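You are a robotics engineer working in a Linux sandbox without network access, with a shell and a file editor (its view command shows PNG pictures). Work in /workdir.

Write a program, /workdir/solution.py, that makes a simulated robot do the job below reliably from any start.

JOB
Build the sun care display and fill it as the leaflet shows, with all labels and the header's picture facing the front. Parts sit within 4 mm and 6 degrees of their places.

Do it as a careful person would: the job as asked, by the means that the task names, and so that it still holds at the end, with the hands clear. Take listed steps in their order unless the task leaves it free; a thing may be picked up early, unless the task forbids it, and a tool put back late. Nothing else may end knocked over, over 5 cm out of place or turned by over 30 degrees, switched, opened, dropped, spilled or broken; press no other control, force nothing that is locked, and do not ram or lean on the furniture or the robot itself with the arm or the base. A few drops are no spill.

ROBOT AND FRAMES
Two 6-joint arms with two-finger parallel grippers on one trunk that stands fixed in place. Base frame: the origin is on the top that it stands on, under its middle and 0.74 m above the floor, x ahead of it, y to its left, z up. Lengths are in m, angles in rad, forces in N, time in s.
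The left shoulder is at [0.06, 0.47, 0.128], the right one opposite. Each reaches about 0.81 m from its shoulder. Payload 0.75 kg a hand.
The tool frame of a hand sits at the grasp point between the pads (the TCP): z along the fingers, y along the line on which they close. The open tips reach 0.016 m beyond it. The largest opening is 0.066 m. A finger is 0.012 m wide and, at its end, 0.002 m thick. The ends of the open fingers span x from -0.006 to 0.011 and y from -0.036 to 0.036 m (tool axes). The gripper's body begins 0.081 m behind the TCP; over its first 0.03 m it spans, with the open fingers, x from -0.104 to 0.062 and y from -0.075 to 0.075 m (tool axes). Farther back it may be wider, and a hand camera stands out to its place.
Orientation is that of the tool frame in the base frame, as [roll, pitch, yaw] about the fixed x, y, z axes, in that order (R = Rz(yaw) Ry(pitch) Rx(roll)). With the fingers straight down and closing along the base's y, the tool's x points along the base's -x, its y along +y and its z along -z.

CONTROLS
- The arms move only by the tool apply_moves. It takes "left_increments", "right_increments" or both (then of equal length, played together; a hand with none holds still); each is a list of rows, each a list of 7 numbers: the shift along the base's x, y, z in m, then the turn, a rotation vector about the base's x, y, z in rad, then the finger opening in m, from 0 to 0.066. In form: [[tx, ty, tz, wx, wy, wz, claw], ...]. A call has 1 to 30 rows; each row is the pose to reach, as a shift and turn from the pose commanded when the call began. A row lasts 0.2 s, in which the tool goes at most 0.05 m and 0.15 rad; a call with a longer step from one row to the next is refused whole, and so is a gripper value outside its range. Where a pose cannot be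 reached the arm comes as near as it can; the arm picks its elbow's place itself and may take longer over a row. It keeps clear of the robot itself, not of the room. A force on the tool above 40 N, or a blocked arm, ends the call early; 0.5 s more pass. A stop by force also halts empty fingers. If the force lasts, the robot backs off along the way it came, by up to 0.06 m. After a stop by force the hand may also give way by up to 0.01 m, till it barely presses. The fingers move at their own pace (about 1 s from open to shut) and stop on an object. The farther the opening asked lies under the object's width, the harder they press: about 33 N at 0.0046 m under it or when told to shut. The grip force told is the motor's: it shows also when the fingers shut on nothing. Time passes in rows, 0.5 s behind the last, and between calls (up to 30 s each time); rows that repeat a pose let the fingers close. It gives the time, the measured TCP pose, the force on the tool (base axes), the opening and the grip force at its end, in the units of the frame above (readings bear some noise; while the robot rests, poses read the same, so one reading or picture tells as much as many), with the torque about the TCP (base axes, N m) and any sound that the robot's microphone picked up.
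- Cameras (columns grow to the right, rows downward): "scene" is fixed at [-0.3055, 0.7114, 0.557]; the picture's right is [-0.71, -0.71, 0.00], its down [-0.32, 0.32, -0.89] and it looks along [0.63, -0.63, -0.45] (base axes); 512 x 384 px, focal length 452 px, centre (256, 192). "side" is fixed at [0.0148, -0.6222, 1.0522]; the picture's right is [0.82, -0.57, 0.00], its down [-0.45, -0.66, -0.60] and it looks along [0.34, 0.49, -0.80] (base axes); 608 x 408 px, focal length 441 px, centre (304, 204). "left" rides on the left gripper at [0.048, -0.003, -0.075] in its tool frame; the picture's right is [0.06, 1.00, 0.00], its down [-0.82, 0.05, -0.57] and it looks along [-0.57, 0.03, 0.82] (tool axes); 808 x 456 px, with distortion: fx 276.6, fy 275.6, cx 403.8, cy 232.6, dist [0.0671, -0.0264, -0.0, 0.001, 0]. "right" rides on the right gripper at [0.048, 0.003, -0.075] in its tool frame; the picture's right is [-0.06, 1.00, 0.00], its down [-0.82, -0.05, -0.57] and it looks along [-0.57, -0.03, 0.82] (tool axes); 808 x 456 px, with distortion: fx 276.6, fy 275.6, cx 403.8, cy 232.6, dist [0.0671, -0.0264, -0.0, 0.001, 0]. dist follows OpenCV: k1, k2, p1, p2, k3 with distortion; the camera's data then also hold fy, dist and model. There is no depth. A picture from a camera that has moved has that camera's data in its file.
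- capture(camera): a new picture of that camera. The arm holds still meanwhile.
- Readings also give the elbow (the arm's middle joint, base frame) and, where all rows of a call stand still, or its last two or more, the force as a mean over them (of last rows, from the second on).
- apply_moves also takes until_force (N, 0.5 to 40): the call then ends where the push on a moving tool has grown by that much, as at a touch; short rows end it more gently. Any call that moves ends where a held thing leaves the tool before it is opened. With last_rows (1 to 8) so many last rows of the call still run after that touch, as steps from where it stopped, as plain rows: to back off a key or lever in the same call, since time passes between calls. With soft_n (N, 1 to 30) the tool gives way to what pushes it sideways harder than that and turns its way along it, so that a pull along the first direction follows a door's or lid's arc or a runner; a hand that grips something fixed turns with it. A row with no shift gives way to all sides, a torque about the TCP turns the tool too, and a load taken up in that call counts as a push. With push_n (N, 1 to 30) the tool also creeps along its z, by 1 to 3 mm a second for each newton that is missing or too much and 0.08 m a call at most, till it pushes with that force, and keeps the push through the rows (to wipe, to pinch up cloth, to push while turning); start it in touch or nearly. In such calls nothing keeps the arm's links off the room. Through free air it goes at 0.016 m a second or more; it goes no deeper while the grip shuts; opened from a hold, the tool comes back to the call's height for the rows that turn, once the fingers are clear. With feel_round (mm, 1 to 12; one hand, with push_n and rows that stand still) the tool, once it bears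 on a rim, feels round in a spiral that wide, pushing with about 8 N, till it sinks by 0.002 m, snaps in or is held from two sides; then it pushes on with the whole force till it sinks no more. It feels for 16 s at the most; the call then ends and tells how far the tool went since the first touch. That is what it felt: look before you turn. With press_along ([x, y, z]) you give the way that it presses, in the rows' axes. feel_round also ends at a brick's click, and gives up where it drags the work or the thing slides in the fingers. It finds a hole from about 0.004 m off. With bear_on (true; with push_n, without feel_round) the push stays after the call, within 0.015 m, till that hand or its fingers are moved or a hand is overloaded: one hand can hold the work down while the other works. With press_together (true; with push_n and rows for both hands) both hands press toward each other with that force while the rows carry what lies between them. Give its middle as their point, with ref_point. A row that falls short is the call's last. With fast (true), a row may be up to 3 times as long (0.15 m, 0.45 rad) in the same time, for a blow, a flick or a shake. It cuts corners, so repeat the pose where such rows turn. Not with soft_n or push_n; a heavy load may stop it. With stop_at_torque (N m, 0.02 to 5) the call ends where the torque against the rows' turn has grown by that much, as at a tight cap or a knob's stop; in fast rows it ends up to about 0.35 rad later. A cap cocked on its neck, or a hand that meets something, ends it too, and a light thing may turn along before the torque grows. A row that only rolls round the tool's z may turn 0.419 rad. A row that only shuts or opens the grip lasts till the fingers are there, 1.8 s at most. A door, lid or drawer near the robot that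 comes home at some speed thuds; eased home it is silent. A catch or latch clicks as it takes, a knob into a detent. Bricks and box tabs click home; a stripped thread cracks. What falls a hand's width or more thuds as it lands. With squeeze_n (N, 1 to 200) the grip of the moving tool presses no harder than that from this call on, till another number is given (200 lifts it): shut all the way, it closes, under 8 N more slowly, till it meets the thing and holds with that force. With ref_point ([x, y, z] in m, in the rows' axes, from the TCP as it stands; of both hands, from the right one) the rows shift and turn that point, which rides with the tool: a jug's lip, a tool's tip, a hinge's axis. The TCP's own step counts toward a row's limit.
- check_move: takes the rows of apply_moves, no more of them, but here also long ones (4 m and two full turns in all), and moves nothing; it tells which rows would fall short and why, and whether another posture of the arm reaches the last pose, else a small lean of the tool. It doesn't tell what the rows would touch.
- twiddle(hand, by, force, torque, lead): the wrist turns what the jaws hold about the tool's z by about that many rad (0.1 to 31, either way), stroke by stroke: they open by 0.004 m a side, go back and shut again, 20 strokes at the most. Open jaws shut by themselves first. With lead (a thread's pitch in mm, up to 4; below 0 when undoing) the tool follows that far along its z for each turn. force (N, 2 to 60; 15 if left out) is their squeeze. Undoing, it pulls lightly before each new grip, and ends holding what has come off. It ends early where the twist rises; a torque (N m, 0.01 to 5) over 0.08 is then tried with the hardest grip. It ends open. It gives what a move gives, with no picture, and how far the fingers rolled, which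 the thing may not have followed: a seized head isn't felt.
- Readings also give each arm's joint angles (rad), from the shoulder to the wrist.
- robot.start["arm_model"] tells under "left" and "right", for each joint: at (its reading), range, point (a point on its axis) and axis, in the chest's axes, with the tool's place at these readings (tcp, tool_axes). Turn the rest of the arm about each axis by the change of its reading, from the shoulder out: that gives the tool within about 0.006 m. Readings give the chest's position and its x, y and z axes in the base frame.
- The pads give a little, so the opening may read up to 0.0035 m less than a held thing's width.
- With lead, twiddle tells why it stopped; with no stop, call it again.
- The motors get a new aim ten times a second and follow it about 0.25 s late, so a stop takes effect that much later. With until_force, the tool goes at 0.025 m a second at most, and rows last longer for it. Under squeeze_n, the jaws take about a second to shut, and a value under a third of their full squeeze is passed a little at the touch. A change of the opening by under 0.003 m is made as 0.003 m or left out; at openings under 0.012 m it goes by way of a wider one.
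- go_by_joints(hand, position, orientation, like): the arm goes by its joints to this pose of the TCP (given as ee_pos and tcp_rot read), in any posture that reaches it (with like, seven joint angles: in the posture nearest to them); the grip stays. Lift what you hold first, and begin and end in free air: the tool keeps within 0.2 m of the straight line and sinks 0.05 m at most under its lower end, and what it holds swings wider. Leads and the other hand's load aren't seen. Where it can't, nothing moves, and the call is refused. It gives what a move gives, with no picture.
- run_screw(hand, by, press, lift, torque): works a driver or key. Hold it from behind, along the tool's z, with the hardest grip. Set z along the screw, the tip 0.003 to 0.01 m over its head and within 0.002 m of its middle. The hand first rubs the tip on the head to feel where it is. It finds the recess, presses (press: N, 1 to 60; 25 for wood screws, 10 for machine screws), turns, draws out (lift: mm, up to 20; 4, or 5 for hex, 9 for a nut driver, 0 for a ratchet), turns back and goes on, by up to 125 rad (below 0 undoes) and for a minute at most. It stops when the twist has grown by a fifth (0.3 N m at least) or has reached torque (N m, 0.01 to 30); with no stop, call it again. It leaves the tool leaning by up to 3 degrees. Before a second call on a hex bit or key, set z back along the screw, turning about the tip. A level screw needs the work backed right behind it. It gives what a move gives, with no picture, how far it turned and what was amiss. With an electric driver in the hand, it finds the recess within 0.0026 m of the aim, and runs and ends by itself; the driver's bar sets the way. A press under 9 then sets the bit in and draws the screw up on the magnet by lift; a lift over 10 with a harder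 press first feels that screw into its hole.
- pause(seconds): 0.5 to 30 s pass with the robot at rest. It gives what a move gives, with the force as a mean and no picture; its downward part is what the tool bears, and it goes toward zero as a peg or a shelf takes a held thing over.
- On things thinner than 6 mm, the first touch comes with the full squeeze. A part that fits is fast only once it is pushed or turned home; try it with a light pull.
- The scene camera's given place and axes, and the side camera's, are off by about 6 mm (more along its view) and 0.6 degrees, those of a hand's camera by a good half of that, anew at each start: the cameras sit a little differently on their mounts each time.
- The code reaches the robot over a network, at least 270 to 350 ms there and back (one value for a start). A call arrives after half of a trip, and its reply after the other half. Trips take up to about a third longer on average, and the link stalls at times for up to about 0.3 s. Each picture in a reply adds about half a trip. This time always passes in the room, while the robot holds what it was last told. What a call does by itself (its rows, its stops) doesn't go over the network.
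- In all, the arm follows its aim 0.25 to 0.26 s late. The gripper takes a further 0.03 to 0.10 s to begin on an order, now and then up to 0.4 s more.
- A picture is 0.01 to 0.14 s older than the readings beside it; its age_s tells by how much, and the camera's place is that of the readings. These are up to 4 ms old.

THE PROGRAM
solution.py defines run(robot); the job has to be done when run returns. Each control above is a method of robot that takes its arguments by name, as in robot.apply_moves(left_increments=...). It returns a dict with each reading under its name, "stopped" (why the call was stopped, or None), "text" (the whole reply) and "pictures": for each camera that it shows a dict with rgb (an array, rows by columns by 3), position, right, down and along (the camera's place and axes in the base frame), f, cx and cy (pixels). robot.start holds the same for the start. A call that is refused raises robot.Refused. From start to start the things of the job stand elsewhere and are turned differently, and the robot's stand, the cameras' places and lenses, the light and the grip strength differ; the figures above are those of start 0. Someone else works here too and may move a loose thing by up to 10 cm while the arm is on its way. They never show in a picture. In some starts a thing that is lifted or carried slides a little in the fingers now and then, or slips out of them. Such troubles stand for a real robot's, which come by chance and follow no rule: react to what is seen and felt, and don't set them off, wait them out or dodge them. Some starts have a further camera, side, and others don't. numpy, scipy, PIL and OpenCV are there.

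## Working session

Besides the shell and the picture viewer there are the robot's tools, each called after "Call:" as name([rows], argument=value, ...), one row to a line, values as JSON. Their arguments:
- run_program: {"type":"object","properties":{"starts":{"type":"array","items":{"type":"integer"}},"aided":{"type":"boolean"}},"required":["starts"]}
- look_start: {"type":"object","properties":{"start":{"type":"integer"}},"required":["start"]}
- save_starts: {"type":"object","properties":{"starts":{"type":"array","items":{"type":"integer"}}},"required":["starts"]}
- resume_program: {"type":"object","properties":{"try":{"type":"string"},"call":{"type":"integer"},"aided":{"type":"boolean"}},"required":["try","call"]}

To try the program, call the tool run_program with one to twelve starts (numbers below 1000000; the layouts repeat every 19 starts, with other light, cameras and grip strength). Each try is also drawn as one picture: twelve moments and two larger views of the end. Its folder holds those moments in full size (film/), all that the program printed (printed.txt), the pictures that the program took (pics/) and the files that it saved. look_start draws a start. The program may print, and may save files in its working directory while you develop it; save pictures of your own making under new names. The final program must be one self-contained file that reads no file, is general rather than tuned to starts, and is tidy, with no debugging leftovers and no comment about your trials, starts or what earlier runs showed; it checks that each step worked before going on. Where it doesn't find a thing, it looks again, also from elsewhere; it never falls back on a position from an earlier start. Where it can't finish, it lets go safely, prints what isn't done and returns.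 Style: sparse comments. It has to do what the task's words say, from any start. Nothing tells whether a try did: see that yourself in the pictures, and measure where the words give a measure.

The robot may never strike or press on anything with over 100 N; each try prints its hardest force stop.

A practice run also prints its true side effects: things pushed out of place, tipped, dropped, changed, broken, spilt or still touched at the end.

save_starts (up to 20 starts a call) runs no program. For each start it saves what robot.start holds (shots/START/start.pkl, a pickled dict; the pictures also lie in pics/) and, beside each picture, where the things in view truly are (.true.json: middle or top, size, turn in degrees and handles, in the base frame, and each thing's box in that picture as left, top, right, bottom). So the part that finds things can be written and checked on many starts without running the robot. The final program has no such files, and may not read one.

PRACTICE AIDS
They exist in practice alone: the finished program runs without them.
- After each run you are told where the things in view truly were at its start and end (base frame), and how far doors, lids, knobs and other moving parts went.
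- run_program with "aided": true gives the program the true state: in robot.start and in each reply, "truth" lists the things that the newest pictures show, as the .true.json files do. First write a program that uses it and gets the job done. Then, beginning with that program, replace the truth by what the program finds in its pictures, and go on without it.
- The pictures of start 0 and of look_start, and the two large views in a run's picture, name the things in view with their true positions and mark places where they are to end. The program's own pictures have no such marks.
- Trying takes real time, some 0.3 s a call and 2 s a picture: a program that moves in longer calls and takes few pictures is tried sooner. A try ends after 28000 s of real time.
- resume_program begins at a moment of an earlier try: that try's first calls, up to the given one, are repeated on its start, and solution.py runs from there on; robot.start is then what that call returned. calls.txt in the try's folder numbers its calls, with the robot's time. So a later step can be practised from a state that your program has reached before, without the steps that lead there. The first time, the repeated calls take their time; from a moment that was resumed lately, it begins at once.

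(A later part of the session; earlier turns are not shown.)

```bash
cd /workdir && cat tmp/cfg.json && wc -l src/*.py dev/tail.py solution.py && ls runs | tail -20
```

```text
{}
   119 src/a_base.py
   117 src/b_shape.py
   237 src/c_see.py
   176 src/d_parts.py
   115 src/e_belief.py
   242 src/f_arm.py
   122 src/g_room.py
   413 src/h_eyes.py
   178 src/i_plan.py
   200 src/j_hands.py
   168 src/k_job.py
   155 dev/tail.py
  2242 solution.py
  4484 total
011_start4
012_start0
012_start1
012_start8
013_start4
014_start1
014_start4
014_start8
015_start27
015_start4
016_start27
016_start4
017_start1
017_start4
017_start8
018_start0
018_start12
018_start2
018_start3
018_start6
```

```bash
cd /workdir && cat src/a_base.py src/b_shape.py src/c_see.py
```

```text
"""Builds the sun care display and fills it, steering both arms by their hand cameras."""
import base64
import zlib

import cv2
import numpy as np
from scipy.spatial import ConvexHull
from scipy.spatial.transform import Rotation

UP = np.array([0.0, 0.0, 1.0])
DEG = np.pi / 180
MM = 0.001
UNITS = np.repeat([MM, DEG], 3)


class Trouble(Exception):
    """A step did not work out."""


# ---------------------------------------------------------------- poses

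def rx(a):
    c, s = np.cos(a), np.sin(a)
    return np.array([[1, 0, 0], [0, c, -s], [0, s, c]])


def ry(a):
    c, s = np.cos(a), np.sin(a)
    return np.array([[c, 0, s], [0, 1, 0], [-s, 0, c]])


def rz(a):
    c, s = np.cos(a), np.sin(a)
    return np.array([[c, -s, 0], [s, c, 0], [0, 0, 1]])


def turn(vector):
    return cv2.Rodrigues(np.array(vector, float))[0]


def turn_of(R):
    return Rotation.from_matrix(R[:3, :3]).as_rotvec()


def pose(p=(0, 0, 0), R=None):
    T = np.eye(4)
    T[:3, 3] = p
    if R is not None:
        T[:3, :3] = R
    return T


def inv(T):
    return pose(-T[:3, 3] @ T[:3, :3], T[:3, :3].T)


def apply(T, points):
    return np.asarray(points) @ T[:3, :3].T + T[:3, 3]


def apply_all(poses, points):
    return points @ poses[:, :3, :3].transpose(0, 2, 1) + poses[:, None, :3, 3]


def nudge(x):
    """The pose of a small shift x[:3] and turn x[3:]."""
    return pose(x[:3], turn(x[3:]))


def offset(A, B):
    """The x for which A @ nudge(x) is B."""
    D = inv(A) @ B
    return np.r_[D[:3, 3], turn_of(D)]


def shifted(T, by):
    return pose(T[:3, 3] + by, T[:3, :3])


def between(A, B, share):
    return A @ nudge(offset(A, B) * share)


def adjoint(T):
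    """Carries a nudge of the frame T over to the frame in which T is given."""
    R, p = T[:3, :3], T[:3, 3]
    return np.block([[R, np.cross(p, R.T).T], [np.zeros((3, 3)), R]])


def spread(shift, angle):
    """A covariance of nudges from deviations in mm and degrees."""
    return np.diag(np.r_[np.broadcast_to(shift, 3) * MM, np.broadcast_to(angle, 3) * DEG] ** 2)


def unit(v):
    return v / np.maximum(np.linalg.norm(v, axis=-1, keepdims=True), 1e-12)


def wrap(a):
    return (a + np.pi) % (2 * np.pi) - np.pi


def yaw_of(T):
    return np.arctan2(T[1, 0] - T[0, 1], T[0, 0] + T[1, 1])


def lean_of(T):
    return np.arccos(np.clip(T[2, 2], -1, 1))


def upright(T, z=None):
    return pose([T[0, 3], T[1, 3], T[2, 3] if z is None else z], rz(yaw_of(T)))


def pointing(heading, lean=0.0, flip=False):
    """Tool axes with the fingers leaning from straight down toward a heading."""
    return rz(heading) @ ry(np.pi - lean) @ rz(np.pi * flip)


# ---------------------------------------------------------------- shapes

class Solid:
    """A convex body."""

    def __init__(self, corners):
        self.corners = np.array(corners, float)
        self.planes = np.unique(np.round(ConvexHull(self.corners).equations, 6), axis=0)
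        self.middle = (self.corners.min(0) + self.corners.max(0)) / 2
        self.radius = np.linalg.norm(self.corners - self.middle, axis=1).max()

    def distance(self, points):
        return (points @ self.planes[:, :3].T + self.planes[:, 3]).max(-1)

    def hides(self, eye, points, grow=0.0):
        at_eye = self.planes[:, :3] @ eye + self.planes[:, 3] - grow
        slope = (points - eye) @ self.planes[:, :3].T
        slope[np.abs(slope) < 1e-12] = 1e-12
        t = -at_eye / slope
        enter = np.where(slope < 0, t, 0).max(1)
        leave = np.where(slope > 0, t, 1).min(1)
        return np.maximum(enter, 0) < np.minimum(leave, 1)


def lattice(xs, ys, zs):
    return np.array([[x, y, z] for x in xs for y in ys for z in zs], float)


def thinned(points, cell):
    return points[np.unique(np.round(points / cell), axis=0, return_index=True)[1]]


def rectangle(x0, x1, y0, y1, z):
    return np.array([[x0, y0, z], [x1, y0, z], [x1, y1, z], [x0, y1, z]], float)


def mirrored(half):
    return half + [(-x, z) for x, z in half[::-1]]


def ellipse(a, b, z, x=0.0, y=0.0, n=40):
    t = np.arange(n) * 2 * np.pi / n
    return np.c_[x + a * np.cos(t), y + b * np.sin(t), np.full(n, z)]


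class Shape:
    """Points on a thing's edges with the two faces that meet there, and the bodies that fill it.

    Lengths are given in mm. The origin is under the middle, and -y is the front.
    """

    def __init__(self, step=3.0):
        self.step, self.rows, self.solids = step, [], []

    def edge(self, a, b, face, other, marked, dark=(0, 0, 0)):
        n = max(1, round(np.linalg.norm(b - a) / self.step))
        for share in (np.arange(n) + 0.5) / n:
            self.rows.append(np.r_[(a + (b - a) * share) * MM, unit(b - a), face, other, dark, marked])

    def skin(self, rings, marked=None):
        """The surface through rings that run counterclockwise about the way from the first to the last."""
        rings = np.array(rings, float)
        ahead = np.roll(rings, -1, axis=1)
        faces = unit(np.cross(ahead[1:] - rings[:-1], rings[1:] - ahead[:-1]))
        way = np.broadcast_to(unit(rings[-1].mean(0) - rings[0].mean(0)), faces[:1].shape)
        stack = np.concatenate([-way, faces, way])
        for i, j in np.ndindex(rings.shape[:2]):
            sharp = stack[i, j] @ stack[i + 1, j] < 0.85
            self.edge(rings[i, j], ahead[i, j], stack[i, j], stack[i + 1, j], sharp if marked is None else i in marked)
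            if i + 1 < len(rings):
                self.edge(rings[i, j], rings[i + 1, j], faces[i, j], faces[i, j - 1], faces[i, j] @ faces[i, j - 1] < 0.85)
        return self

    def fill(self, *rings):
        self.solids.append(Solid(np.vstack([r[::1 + len(r) // 21] for r in rings]) * MM))
        return self

    def box(self, x, y, z0, z1):
        rings = [rectangle(-x / 2, x / 2, -y / 2, y / 2, z) for z in (z0, z1)]
        return self.skin(rings).fill(*rings)

    def lathe(self, sections, marked=()):
        """A body of convex sections, each a list of (half width, half depth, height)."""
        self.skin([ellipse(*ring) for i, section in enumerate(sections) for ring in section[i > 0:]], marked)
        for section in sections:
            self.fill(*(ellipse(*ring) for ring in section))
        return self

    def plate(self, outline, y0, y1):
        """A flat piece whose outline (x, z) runs counterclockwise as seen from the front."""
        return self.skin([[(x, y, z) for x, z in outline] for y in (y1, y0)])

    def hole(self, ring):
        for a, b in zip(ring, np.roll(ring, -1, axis=0)):
            self.edge(a, b, UP, UP, True, np.cross(UP, unit(b - a)))
        return self

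    def done(self):
        rows = np.array(self.rows)
        self.points, self.along, self.face, self.other, self.dark = np.split(rows[:, :15], 5, axis=1)
        self.marked = rows[:, 15] > 0
        self.corners = np.vstack([s.corners for s in self.solids] or [self.points])
        self.low, self.high = self.corners.min(0), self.corners.max(0)
        self.middle = (self.low + self.high) / 2
        return self

    def distance(self, points):
        return np.min([solid.distance(points) for solid in self.solids], axis=0)

    def outline(self, eye):
        """Which points lie on an edge that shows toward an eye, and which of them on the silhouette."""
        sight = unit(eye - self.points)
        a, b = (self.face * sight).sum(1), (self.other * sight).sum(1)
        rim = (a > 0) != (b > 0)
        return rim | (self.marked & (np.minimum(a, b) > 0.1)), rim


# ---------------------------------------------------------------- pictures

MOUNT = {hand: pose([0.048, -0.003 * side, -0.075], rz((90 - 3.4 * side) * DEG) @ rx(-35.1 * DEG))
         for hand, side in (("left", 1), ("right", -1))}

# hue, its tolerance, least and most saturation
COLOURS = {"yellow": (44, 7, 0.5, 1), "orange": (20, 10, 0.48, 1), "blue": (215, 11, 0.38, 1), "green": (121, 28, 0.22, 1),
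           "teal": (192, 11, 0.4, 1), "sky": (196, 14, 0.2, 1), "lilac": (266, 22, 0.15, 1), "pink": (337, 16, 0.28, 0.68),
           "cream": (43, 11, 0.15, 0.48), "wood": (30, 8, 0.3, 0.68), "gold": (35, 15, 0.62, 1),
           "magenta": (335, 16, 0.7, 1), "pale": (0, 180, 0, 0.27)}


def look_alike(a, b):
    return abs(COLOURS[a][0] - COLOURS[b][0]) < COLOURS[a][1] + COLOURS[b][1]


class View:
    """A hand camera's picture. Poses given to its methods are in the camera's frame."""

    def __init__(self, picture, lens=np.zeros(3)):
        self.rgb = np.ascontiguousarray(picture["rgb"][..., :3])
        self.light = cv2.GaussianBlur(np.uint16((np.arange(256) / 255) ** 2.1 * 255 * 256)[self.rgb], (0, 0), 0.6)
        self.focal = np.array([picture["f"], picture.get("fy", picture["f"])]) * (1 + lens[0])
        self.centre = np.array([picture["cx"], picture["cy"]]) + lens[1:3]
        self.bend = np.array(picture.get("dist", np.zeros(5)), float)
        self.size = np.array(self.rgb.shape[1::-1])
        self.free = np.ones(self.rgb.shape[:2], np.uint8)
        self.ridges, self.paints, self.bare = None, None, self.free

    def smooth(self):
        return cv2.GaussianBlur(self.rgb.astype(np.float32), (0, 0), 0.6)

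    def paint_map(self):
        """For each pixel two bits per colour, clear and faint, with the table taken as white."""
        if self.paints is None:
            image = self.smooth()
            pixels = image[::4, ::4][self.free[::4, ::4] > 0]
            pale = pixels[pixels.min(1) > 0.7 * pixels.max(1)]
            white = np.median(pale[pale.sum(1) >= np.median(pale.sum(1))], axis=0) if len(pale) else 200
            h, s, v = cv2.split(cv2.cvtColor(image / np.float32(white), cv2.COLOR_RGB2HSV))
            self.paints = np.zeros(h.shape, np.uint32)
            for k, (hue, width, least, most) in enumerate(COLOURS.values()):
                off = 180 - np.abs(np.abs(h - hue) - 180)
                clear = (off <= width) & (s >= least) & (s <= most) & (v > 0.2)
                faint = (off <= width + 4) & (s >= 0.45 * least) & (s <= most + 0.1) & (v > 0.1)
                self.paints |= (clear + 2 * faint.astype(np.uint32)) << 2 * k
        return self.paints

    def cover(self, clouds):
        """Leaves the outlines of these points out of the search for colours."""
        self.bare = self.free.copy() if clouds else self.free
        for points in clouds:
            if points[:, 2].min() > 0.02:
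                hull = cv2.convexHull(np.clip(self.project(points), -5000, 5000).astype(np.int32))
                cv2.fillConvexPoly(self.bare, hull, 0)
                cv2.polylines(self.bare, [hull], True, 0, 9)

    def coloured(self, colour, points, faintly=False):
        """Which points show at all, and which of them in a colour."""
        pixels = self.project(points) + 0.5
        x, y = (np.clip(pixels[..., k], 0, self.size[k] - 1) for k in (0, 1))
        shown = (x == pixels[..., 0]) & (y == pixels[..., 1]) & (points[..., 2] > 0.03)
        spot = y.astype(int), x.astype(int)
        shown &= self.bare[spot] > 0
        return shown, shown & (self.paint_map()[spot] >> 2 * list(COLOURS).index(colour) + faintly & 1 > 0)

    def project(self, points):
        n = points[..., :2] / np.maximum(points[..., 2:], 1e-3)
        x, y = n[..., 0], n[..., 1]
        r = np.minimum(x * x + y * y, 3.2)
        k1, k2, p1, p2 = self.bend[:4]
        g = 1 + k1 * r + k2 * r * r
        bent = np.stack([x * g + 2 * p1 * x * y + p2 * (r + 2 * x * x), y * g + p1 * (r + 2 * y * y) + 2 * p2 * x * y], -1)
        return bent * self.focal + self.centre

    def sample(self, pixels, image):
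        grid = pixels.reshape(-1, pixels.shape[-2], 2).astype(np.float32)
        out = cv2.remap(image, grid, None, cv2.INTER_LINEAR, borderMode=cv2.BORDER_REPLICATE)
        return out.reshape(pixels.shape[:-1] + out.shape[2:])

    def sees(self, points, blockers=(), grow=0.0):
        """Which points lie in the picture, hidden neither by the fingers nor by blockers (pose, solids)."""
        pixels = self.project(points)
        ok = (points[:, 2] > 0.02) & (pixels > 3).all(1) & (pixels < self.size - 4).all(1)
        spot = pixels[ok].astype(int)
        ok[ok] = self.free[spot[:, 1], spot[:, 0]] > 0
        for X, solids in blockers:
            back = inv(X)
            for solid in solids:
                middle = apply(X, solid.middle)
                near = np.flatnonzero(ok)
                near = near[np.linalg.norm(np.cross(unit(points[near]), middle), axis=1) < solid.radius + abs(grow)]
                if len(near):
                    ok[near] = ~solid.hides(back[:3, 3], apply(back, points[near]), grow)
        return ok

    def trace(self, shape, X, blockers=()):
        """The shape's visible edge points: index, pixel, normal, sign of the change in brightness along it."""
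        index = np.flatnonzero(shape.outline(inv(X)[:3, 3])[0])
        points = apply(X, shape.points[index])
        ok = self.sees(points, [(X, shape.solids)], -0.5 * MM)
        ok[ok] = self.sees(points[ok], blockers, 0.8 * MM)
        index, points = index[ok], points[ok]
        pixels = self.project(points)
        run = self.project(points + 1e-4 * shape.along[index] @ X[:3, :3].T) - pixels
        ok = np.linalg.norm(run, axis=1) > 0.25e-4 * self.focal[0] / points[:, 2]
        normals = unit(run[:, ::-1] * [-1, 1])
        inward = self.project(points + 1e-4 * shape.dark[index] @ X[:3, :3].T) - pixels
        sign = -np.sign(np.round((inward * normals).sum(1), 9))
        return index[ok], pixels[ok], normals[ok], sign[ok]

    def edges(self, pixels, normals, sign, reach):
        """For each point, how far along its normal the likeliest edge lies, and how strong that is."""
        steps = np.arange(-np.ceil(reach) - 1.5, np.ceil(reach) + 1.6, 0.5)
        grid = pixels[:, None] + steps[:, None] * normals[:, None]
        side = normals[:, None, ::-1] * [-1, 1]
        colours = sum(self.sample(grid + k * side, self.light) / 256 for k in (-1, 0, 1)) / 3
        change = colours[:, 2:] - colours[:, :-2]
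        strength = np.linalg.norm(change, axis=2) * 40 / (colours.mean((1, 2))[:, None] + 12) ** 0.9
        strength[change.sum(2) * sign[:, None] < 0] = 0
        a, b, c = strength[:, :-2], strength[:, 1:-1], strength[:, 2:]
        where = steps[2:-2]
        score = np.where((b >= a) & (b > c), np.minimum(b, 25) * np.exp(-(where / reach) ** 2), 0)
        score *= self.sample(grid[:, 2:-2], self.free)
        pick = np.arange(len(pixels)), score.argmax(1)
        a, b, c = a[pick], b[pick], c[pick]
        return where[pick[1]] + 0.25 * np.clip((a - c) / np.minimum(a - 2 * b + c, -1e-6), -1, 1), b * (score[pick] > 0)

    def slopes(self, points, X, normals):
        """How each point moves along its normal with a nudge of X."""
        c = apply(X, points)
        n = normals * self.focal / c[:, 2:]
        pull = np.c_[n, -(n * c[:, :2]).sum(1) / c[:, 2]] @ X[:3, :3]
        return np.c_[pull, np.cross(points, pull)]

    def refine(self, shape, X, expected, doubt, blockers=(), reaches=(5, 4, 3, 2, 1.5, 1.5)):
        """Pulls the shape onto the picture's edges, starting at X."""
        prior = np.linalg.inv(doubt)
        for reach in reaches:
            index, pixels, normals, sign = self.trace(shape, X, blockers)
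            if len(index) < 12:
                return None
            gap, strength = self.edges(pixels, normals, sign, reach)
            J, away = self.slopes(shape.points[index], X, normals), offset(X, expected)
            trust = np.clip((strength - 2.5) / 8, 0, 1) * min(1.0, 40 / len(index)) / 0.5 ** 2
            x = np.zeros(6)
            for _ in range(4):
                w = trust / (1 + ((gap - J @ x) / (0.35 * reach)) ** 2) ** 2
                x = np.linalg.solve(J.T @ (J * w[:, None]) + prior, J.T @ (w * gap) + prior @ away)
            X = X @ nudge(x)
        left = gap - J @ x
        J = np.c_[J, ((pixels - self.centre) * normals).sum(1), normals]
        hit = (strength > 3.5) & (np.abs(left) < 0.9)
        return Fit(X, J.T @ (J * w[:, None]), J.T @ (w * left), hit, (x - away) @ prior @ (x - away))

    def ridge_maps(self):
        """Edge strength by direction, at half size and widened a little."""
        if self.ridges is None:
            image = self.smooth()
            gx, gy = (cv2.Sobel(image, cv2.CV_32F, *d, scale=1 / 8) for d in ((1, 0), (0, 1)))
            gain = 100 / (image.mean(2) + 60) * self.free
            xx, xy, yy = (cv2.blur((a * b).sum(2), (3, 3)) for a, b in ((gx, gx), (gx, gy), (gy, gy)))
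            maps = []
            for a in np.arange(8) * np.pi / 8:
                across = np.maximum(np.cos(a) ** 2 * xx + np.sin(2 * a) * xy + np.sin(a) ** 2 * yy, 0)
                ridge = np.clip((np.sqrt(across) - 1.5 * np.sqrt(np.maximum(xx + yy - across, 0))) * gain / 8, 0, 1)
                maps.append(cv2.GaussianBlur(cv2.dilate(ridge, np.ones((3, 3))), (0, 0), 1.5)[::2, ::2])
            self.ridges = np.pad(np.uint8(np.array(maps) * 255), ((0, 0), (1, 1), (1, 1)))
        return self.ridges

    def ridge(self, pixels, runs):
        """How much of an edge there is at pixels, running in given directions."""
        maps = self.ridge_maps()
        facing = np.round(np.arctan2(runs[..., 0], -runs[..., 1]) * 8 / np.pi).astype(int) % 8
        spot = np.clip(np.round(pixels / 2).astype(int) + 1, 0, np.array(maps.shape[:0:-1]) - 1)
        return maps[facing, spot[..., 1], spot[..., 0]] / 255

    def find(self, shape, expected, doubt, blockers=()):
        """The best fit of the shape within the doubt about its expected pose."""
        index, pixels, normals, _ = self.trace(shape, expected, blockers)
        if len(index) < 12:
            return None
        index, pixels, normals = (v[::1 + len(index) // 160] for v in (index, pixels, normals))
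        points = shape.points[index]
        J = self.slopes(points, expected, normals)
        root = np.linalg.cholesky(doubt)
        sizes, ways = np.linalg.eigh((J @ root).T @ (J @ root) / len(J))
        starts = [expected]
        if sizes.sum() > 1.5 ** 2:
            flow = np.stack([self.slopes(points, expected, np.eye(2)[k] + 0 * normals) @ root for k in (0, 1)], 1)
            rng = np.random.default_rng(0)
            tries = rng.normal(size=(int(np.clip(40 * np.prod(np.sqrt(np.maximum(sizes / 4, 1))), 300, 20000)), 6))
            for shrink in (0.3, 0.12, 0):
                score = self.ridge(pixels + np.einsum("nij,kj->kni", flow, tries), normals[:, ::-1] * [-1, 1]).mean(1)
                score -= 0.004 * (tries ** 2).sum(1)
                tries = tries[np.argsort(-score)]
                best = []
                for t in tries[:400]:
                    if len(best) < 12 and all(((t - b) @ ways) ** 2 @ sizes > 3 ** 2 for b in best):
                        best.append(t)
                tries = np.vstack([best, np.repeat(best, 120, 0) + rng.normal(size=(120 * len(best), 6)) * shrink])
            starts += [expected @ nudge(root @ t) for t in best[:4]]
        fits = [self.refine(shape, X, expected, doubt, blockers) for X in starts]
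        return max((f for f in fits if f), key=lambda f: f.merit, default=None)


class Fit:
    """A shape's pose in a camera's frame, with what the picture tells about that pose and the lens."""

    def __init__(self, X, info, pull, hit, surprise):
        self.X, self.info, self.pull, self.surprise = X, info, pull, surprise
        self.count, self.share = int(hit.sum()), float(hit.mean())
        self.merit = self.count / (len(hit) + 20) - 0.002 * surprise


def finger_edges(gap):
    shape = Shape(1.5)
    for s in (-1, 1):
        near, outer, far, root, knee = (np.array([x, s * (gap / 2 / MM + y), z]) for x, y, z in (
            (8.6, 0, 15.8), (8.6, 2.1, 15.8), (-0.9, 0, 15.8), (-19.6, 5.2, -34.7), (17, 19, -24.7)))
        shape.edge(near, far, UP, -UP, True, (0, s, 0))
        shape.edge(far, root, UP, -UP, True, (0, s, 0))
        shape.edge(outer, knee, UP, -UP, True, (-1, 0, 0))
    shape.done().outline = lambda eye: (shape.marked, shape.marked)
    return shape


def mask_fingers(view, mount, gap):
    for s in (-1, 1):
        for piece in ([(8.6, 0, 15.8), (8.6, 2.1, 15.8), (-0.9, 0, 15.8), (-32, 8.6, -68), (20, 25, -40), (0, 40, -62)],
                      [(21.5, 12, -36), (21.5, 40, -36), (21.5, 70, -36), (0, 70, -66), (-20, 12, -66)]):
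            corners = (np.array(piece) + [0, gap / 2 / MM, 0]) * [1, s, 1] * MM
            hull = cv2.convexHull(np.round(view.project(apply(inv(mount), corners))).astype(np.int32))
            cv2.fillConvexPoly(view.free, hull, 0)
            cv2.polylines(view.free, [hull], True, 0, 7)
```

```bash
cd /workdir && cat src/d_parts.py src/e_belief.py
```

```text
# ---------------------------------------------------------------- parts

X_AXIS, Y_AXIS = np.eye(3)[:2]
PAD = np.array([0.003, 0.0, 0.007])
LYING = [rx(90 * DEG)]
GRIP = np.dtype([("pose", float, (4, 4)), ("width", float), ("cost", float)])


def grips(spot, across, width, leans, cost=0.0, rise=0.0):
    """Tool poses in a thing's frame, with the pads on a spot (mm) and leaning from upright about their line.

    A rise moves the spot toward the side that the hand comes from, for a thin thing that lies flat.
    """
    found = []
    for lean in leans:
        for flip in (1, -1):
            z, y = turn(across * lean * DEG) @ -UP, across * flip
            T = pose((spot - rise * unit(z * [1, 1, 0])) * MM, np.c_[np.cross(y, z), y, z]) @ pose(-PAD)
            found.append((T, width * MM, cost + min((lean / 60) ** 2, 2) + 0.3 * (lean * flip > 0)))
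    return found


def fan(most, step):
    return np.arange(-most, most + 1, step)


def round_grips(z, width, leans, cost=0.0):
    return [g for a in range(0, 180, 15) for g in grips((0, 0, z), rz(a * DEG) @ X_AXIS, width, leans, cost)]


SLANTS = -70, -55, -40, 40, 55, 70


class Kind:
    """What is known of a kind of thing; lengths are given in mm.

    paint: points by colour. turns: in how many turns it looks right, 0 for any. lying: how it may lie after a fall.
    patch: points on a mark of the front, plain points to compare, and how many times paler the mark is.
    ink: how dark the lines of a round label are along their length. foot: how high it stands at first.
    tilt, lead: how far it is tipped (degrees) and held back to find its hole. snug: it seldom goes straight in.
    """

    def __init__(self, name, shape, paint=None, grips=(), turns=1, lying=(), patch=None, ink=None, squeeze=16, foot=0,
                 tilt=(5, 5), lead=(1.5, 1.5), snug=False):
        self.name, self.shape, self.turns = name, shape.done(), turns
        self.grips, self.patch, self.squeeze = np.array(list(grips), GRIP), patch, squeeze
        self.tilt, self.lead, self.snug = np.array(tilt, float), np.array(lead, float), snug
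        self.ink = ink and np.array([list(line) for line in ink], float)
        self.round = turns == 0 or ink is not None
        self.paint = {colour: points * MM for colour, points in (paint or {}).items()}
        self.colour = next(iter(self.paint), None)
        self.rests = np.array([pose(UP * foot * MM + shape.middle * UP)] + [pose(R=R) for R in lying]) @ pose(-shape.middle)
        self.sole = shape.corners[shape.corners[:, 2] < shape.low[2] + 0.0004]
        self.hull = thinned(np.vstack([shape.corners, shape.points]), 0.016)
        front = np.flatnonzero(shape.points[:, 1] < shape.low[1] + 1e-4)[::3]
        self.rim = [(shape.points + step * shape.along)[front] * [1, 0, 1] for step in (0, MM)]
        size = shape.high - shape.low
        margin = 0.025 * (size > 0.15 * size.max())
        cloud = np.random.default_rng(1).uniform(shape.low - margin, shape.high + margin, (3000, 3))
        self.halo = cloud[(np.abs(shape.distance(cloud) - 0.016) < 0.007) & (cloud[:, 2] > 0)][:40]


def plinth_kind():
    shape = Shape(4).box(300, 170, 2, 26)
    shape.step = 2.5
    for x, r in ((0, 18), (62, 18), (-62, 18), (122, 13), (-122, 13)):
        shape.hole(ellipse(r, r, 26, x, -44))
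    for x in (-118, 118):
        shape.hole(rectangle(x - 3.5, x + 3.5, 7.5, 48.5, 26))
    shape.hole(rectangle(-111, 111, 67.5, 72.5, 26))
    return Kind("plinth", shape, {"teal": lattice(np.linspace(-140, 140, 7), (-76, -15, 20, 58, 79), [26])})


def support_kind():
    shape = Shape(2).plate(mirrored([(20, 0), (20, 14), (28, 14), (28, 54), (14, 54), (14, 69), (12, 71)]), -2.9, 2.9)
    for half, z0, z1 in ((20, 0, 14), (28, 14, 54), (14, 54, 70)):
        shape.fill(*(rectangle(-half, half, -2.9, 2.9, z) for z in (z0, z1)))
    held = grips((0, 0, 42), X_AXIS, 56, fan(60, 6), 0.3) + grips((0, 0, 46), Y_AXIS, 6, fan(30, 10))
    held += grips((0, 0, 40), X_AXIS, 56, SLANTS, 3, rise=7.2)
    return Kind("support", shape, None, held, 2, LYING, squeeze=25, tilt=(6, 7), lead=(2.5, 2), snug=True)


def shelf_kind():
    shape = Shape(4).box(269.6, 55.6, 0, 14)
    shape.step = 2.5
    for s in (-1, 1):
        shape.hole(ellipse(18, 18, 14, s * 72)).hole(rectangle(s * 118 - 4, s * 118 + 4, -15, 15, 14))
    shape.hole(rectangle(-31, 31, -13, 13, 14))
    held = [g for x in (0, -30, 30, -60, 60) for g in grips((x, 0, 11), Y_AXIS, 56, fan(42, 7), abs(x) / 40)]
    held += [g for x in (-42.5, 42.5) for g in grips((x, 0, 15), X_AXIS, 23, fan(28, 7), 3)]
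    paint = {"cream": lattice((-129, -102, -43, 43, 102, 129), (-21, 0, 21), [14])}
    return Kind("shelf", shape, paint, held, 2, squeeze=28, tilt=(0, 0), lead=(3, 1))


def header_kind():
    shape = Shape(4).plate(mirrored([(109.8, 0), (109.8, 205), (13, 205), (13, 191)]), -2, 2)
    for x0, x1, z0, z1 in ((-110, 110, 0, 191), (-110, -13, 191, 205), (13, 110, 191, 205)):
        shape.fill(*(rectangle(x0, x1, -2, 2, z) for z in (z0, z1)))
    held = grips((0, 0, 178), Y_AXIS, 4, fan(56, 7))
    held += [g for x in (-28, 28, -60, 60) for g in grips((x, 0, 190), Y_AXIS, 4, fan(70, 7), abs(x) / 20)]
    paint = {"sky": lattice(np.linspace(-98, 98, 6), [-2], (45, 62, 80, 155, 196))}
    return Kind("header", shape, paint, held, squeeze=33, foot=6, tilt=(2.2, 3), lead=(1.5, 2), snug=True)


def topper_kind():
    arc = [(29.8 * np.cos(a), 23 + 29.8 * np.sin(a)) for a in np.linspace(0, np.pi, 25)]
    outline, shape = [(29.8, 0)] + arc + [(-29.8, 0)], Shape(2)
    for y0, y1 in ((-6, -2.65), (2.65, 6)):
        shape.plate(outline, y0, y1)
    shape.fill(*(np.array([(x, y, z) for x, z in outline]) for y in (-6, 6)))
    paint = {"gold": np.vstack([lattice((-20, 0, 20), [0], (18, 34)), [[0, 0, 46]]])}
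    held = grips((0, 0, 39), Y_AXIS, 12, fan(63, 7)) + grips((0, 0, 21), X_AXIS, 60, SLANTS, 3, rise=4.5)
    return Kind("topper", shape, paint, held, 2, LYING, squeeze=25, tilt=(8, 6), lead=(0, -2), snug=True)


def tube_kind(colour):
    rings = [(16, 16, 0), (16, 16, 18), (16.2, 16.1, 19), (16.6, 15.7, 32), (17.9, 14.6, 46), (19.6, 12.1, 62),
             (21.8, 8.4, 80), (23.8, 4.2, 95), (25.1, 1, 105.7), (25.1, 1, 112.2)]
    shape = Shape().lathe([rings[:5], rings[4:7], rings[6:]], (2, 8))
    paint = {colour: np.vstack([lattice((-9, 9), [0], (28, 60)), lattice((-15, 0, 15), [0], (74, 86, 98))])}
    held = grips((0, 0, 98), X_AXIS, 48, fan(60, 10), 0.3) + grips((0, 0, 106), Y_AXIS, 8, fan(50, 10))
    held += [g for a in fan(40, 10) for g in grips((0, 0, 36), rz(a * DEG) @ X_AXIS, 33, SLANTS, 5)]
    patch = lattice((-11, -8, 8, 11), [-12], (38, 43, 48, 53, 58)), lattice((-12, -6, 6, 12), [-5], (92, 96)), 2.5
    return Kind(colour + " tube", shape, paint, held, lying=[LYING[0] @ rz(a * DEG) for a in (-30, 0, 30)], patch=patch)


def bottle_kind(name, paint, ink):
    body, cap = [(15.4, 0), (16.9, 2), (16.9, 62.3), (12, 70.3)], [(12, 70.3), (11.9, 87.3), (10.9, 88.3)]
    shape = Shape().lathe([[(r, r, z) for r, z in section] for section in (body, cap)], [3])
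    held = round_grips(80, 24, fan(72, 12)) + round_grips(52, 34, SLANTS, 2.5)
    return Kind(name, shape, paint, held, lying=LYING, ink=ink)


def carton_kind():
    held = grips((0, 0, 68), Y_AXIS, 24, fan(60, 10)) + grips((0, 0, 68), X_AXIS, 60, fan(60, 10), 1.5)
    held += grips((0, 0, 46), X_AXIS, 60, SLANTS + (-135, 135), 3) + grips((0, 0, 46), Y_AXIS, 24, (-135, 135), 3)
    paint = {"lilac": lattice((-22, 0, 22), (-5, 5), (8, 30, 52, 74))}
    patch = *(lattice((-24, -20, 20, 24), [-12], z) for z in ((4, 8), (74, 78))), 0.45
    return Kind("carton", Shape().box(59.7, 23.8, 0, 82.2), paint, held, lying=LYING + [ry(90 * DEG)], patch=patch, squeeze=14)


def balm_kind():
    shape = Shape().lathe([[(r, r, z) for r, z in ((11.2, 0), (11.7, 1), (11.7, 40), (11.9, 42), (11.9, 69.3), (10.9, 70.3))]])
    paint = {"pink": lattice((-4, 4), (-4, 4), (6, 34, 52, 64))}
    patch = *(lattice((-3, 0, 3), [-11.6], np.arange(z, z + 13)) for z in (14, 45)), 1.2
    held = round_grips(59, 24, fan(72, 12)) + round_grips(42, 24, SLANTS, 2.5)
    return Kind("lip balm", shape, paint, held, turns=0, lying=LYING, patch=patch)


def leaflet_kind():
    def sheet(xs, heights, y=0.0):
        return lattice(xs, [y], heights) @ rx(-30 * DEG).T + 7 * UP

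    rings = [sheet((-210, 210), (0, 297), y)[[0, 2, 3, 1]] for y in (2, 0)]
    shape = Shape(6).skin(rings).fill(rings[1], rectangle(-210, 210, 0, 190, 0))
    teal = [sheet(np.linspace(48, 156, 5), (16, 39)), sheet((-185, -165, -145, -50, 50), [206]), sheet((-120, -85), [19])]
    pale = [sheet((-180, -30, 20, 185), (25, 65)), sheet((-105, 0, 105), (140, 230))]
    return Kind("leaflet", shape, {"teal": np.vstack(teal), "pale": np.vstack(pale)})


ALOE = ("00001233322003775223433344322244444321000", "00025676776413554346754456644577665432100",
        "00000000011111122112233333223686310000000", "00000002468655798646787655544576311000000")
AFTER_SUN = ("00001221001478753355310012222221000123321", "00035677533577521477522489755676424896310",
             "00000000000000000000000000000011100000000", "00000135555443577533479854589754579853100")
PLINTH, SUPPORT, SHELF, HEADER, TOPPER = plinth_kind(), support_kind(), shelf_kind(), header_kind(), topper_kind()
CARTON, BALM, LEAFLET = carton_kind(), balm_kind(), leaflet_kind()
TUBES = [tube_kind(colour) for colour in ("yellow", "orange", "blue")]
GREEN = bottle_kind("green bottle", {"green": lattice((-7, 7), (-7, 7), (10, 26, 42, 58))}, ALOE)
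WHITE = bottle_kind("white bottle", {"teal": lattice((-5, 5), (-5, 5), (76, 85)),
                                     "pale": lattice((-7, 7), [0], (10, 24))}, AFTER_SUN)
HOLDER = Kind("part holder", Shape(4).box(244, 80, 0, 22),
              {"wood": lattice(np.linspace(-112, 112, 7), (-33, 33), [20]), "gold": TOPPER.paint["gold"] / MM + [65, 0, 14]})
STAND = Kind("board holder", Shape(4).box(244, 90, 0, 22), turns=2)
BALL = Kind("ball", Shape(8).box(176, 110, 0, 110), {"magenta": lattice((-45, 0, 45), (-20, 20), (40, 75))}, turns=2)


# ---------------------------------------------------------------- what is where

class Belief:
    """A Kalman filter over a tree of frames."""

    def __init__(self):
        self.frames, self.P = [], np.zeros((0, 0))

    def relate(self, base, frame):
        """A frame's pose as seen from another, and how it hangs on the state."""
        T = frame.T
        if base is None:
            return T, adjoint(inv(T)) @ frame.slopes()
        return inv(base.T) @ T, adjoint(inv(T)) @ (frame.slopes() - base.slopes())

    def doubt(self, base, frame):
        H = self.relate(base, frame)[1]
        return H @ self.P @ H.T

    def update(self, H, info, pull, floor=0.0):
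        gain = self.P @ H.T @ np.linalg.inv(np.eye(len(H)) + info @ (H @ self.P @ H.T + floor))
        x = gain @ pull
        self.P -= gain @ info @ H @ self.P
        self.P = (self.P + self.P.T) / 2
        for frame in self.frames:
            frame.correct(x[frame.slot])

    def see(self, arm, frame, fit):
        seen, H = self.relate(arm.camera, frame)
        H = np.vstack([H, np.eye(len(self.P))[arm.lens.slot][:3]])
        self.update(H, fit.info, fit.pull - fit.info[:, :6] @ offset(fit.X, seen), np.pad(spread(0.1, 0.06), (0, 3)))

    def assume(self, base, frame, X, doubt):
        """Takes in that a frame has the pose X as seen from another."""
        seen, H = self.relate(base, frame)
        info = np.linalg.inv(doubt)
        self.update(H, info, info @ offset(seen, X))


class Frame:
    """A pose relative to a parent frame, or to the robot's base if there is none."""

    def __init__(self, belief, parent=None, local=np.eye(4), doubt=spread(0.01, 0.01)):
        self.belief, self.slot = belief, slice(len(belief.P), len(belief.P) + 6)
        belief.frames.append(self)
        belief.P = np.pad(belief.P, (0, 6))
        self.put(parent, local, doubt)

    @property
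    def T(self):
        return self.local if self.parent is None else self.parent.T @ self.local

    def own_slopes(self):
        return adjoint(self.T)

    def slopes(self):
        J, frame = np.zeros((6, len(self.belief.P))), self
        while frame is not None:
            J[:, frame.slot], frame = frame.own_slopes(), frame.parent
        return J

    def correct(self, x):
        self.local = self.local @ nudge(x)

    def put(self, parent, local, doubt):
        """Starts afresh, forgetting what was known of the pose."""
        self.parent, self.local = parent, local
        P = self.belief.P
        P[self.slot], P[:, self.slot] = 0, 0
        P[self.slot, self.slot] = doubt

    def loosen(self, doubt):
        self.belief.P[self.slot, self.slot] += doubt

    def hang_on(self, parent):
        self.local, H = self.belief.relate(parent, self)
        F = np.eye(len(self.belief.P))
        F[self.slot] = H
        self.belief.P, self.parent = F @ self.belief.P @ F.T, parent


class Errors(Frame):
    """Six small unknown numbers."""

    def __init__(self, belief, deviations, parent=None):
        self.x, self.prior = np.zeros(6), np.diag(np.square(deviations))
        super().__init__(belief, parent, None, self.prior)

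    def correct(self, x):
        self.x = self.x + x

    def fade(self, keep):
        self.x = self.x * keep
        self.belief.P[self.slot] *= keep
        self.belief.P[:, self.slot] *= keep
        self.loosen((1 - keep ** 2) * self.prior)


class JointErrors(Errors):
    """How far an arm's joints are from their readings. Its pose is the tool's."""

    def __init__(self, belief, arm, parent, degrees):
        self.arm = arm
        super().__init__(belief, np.array(degrees) * DEG, parent)

    @property
    def T(self):
        return self.arm.tool

    def own_slopes(self):
        T = frames(self.arm.q + np.vstack([np.zeros(6), np.eye(6) * 1e-5]), self.arm.shoulder)[0]
        D = T[1:] @ inv(T[0]) / 1e-5
        return np.array([D[:, 0, 3], D[:, 1, 3], D[:, 2, 3], D[:, 2, 1], D[:, 0, 2], D[:, 1, 0]])
```

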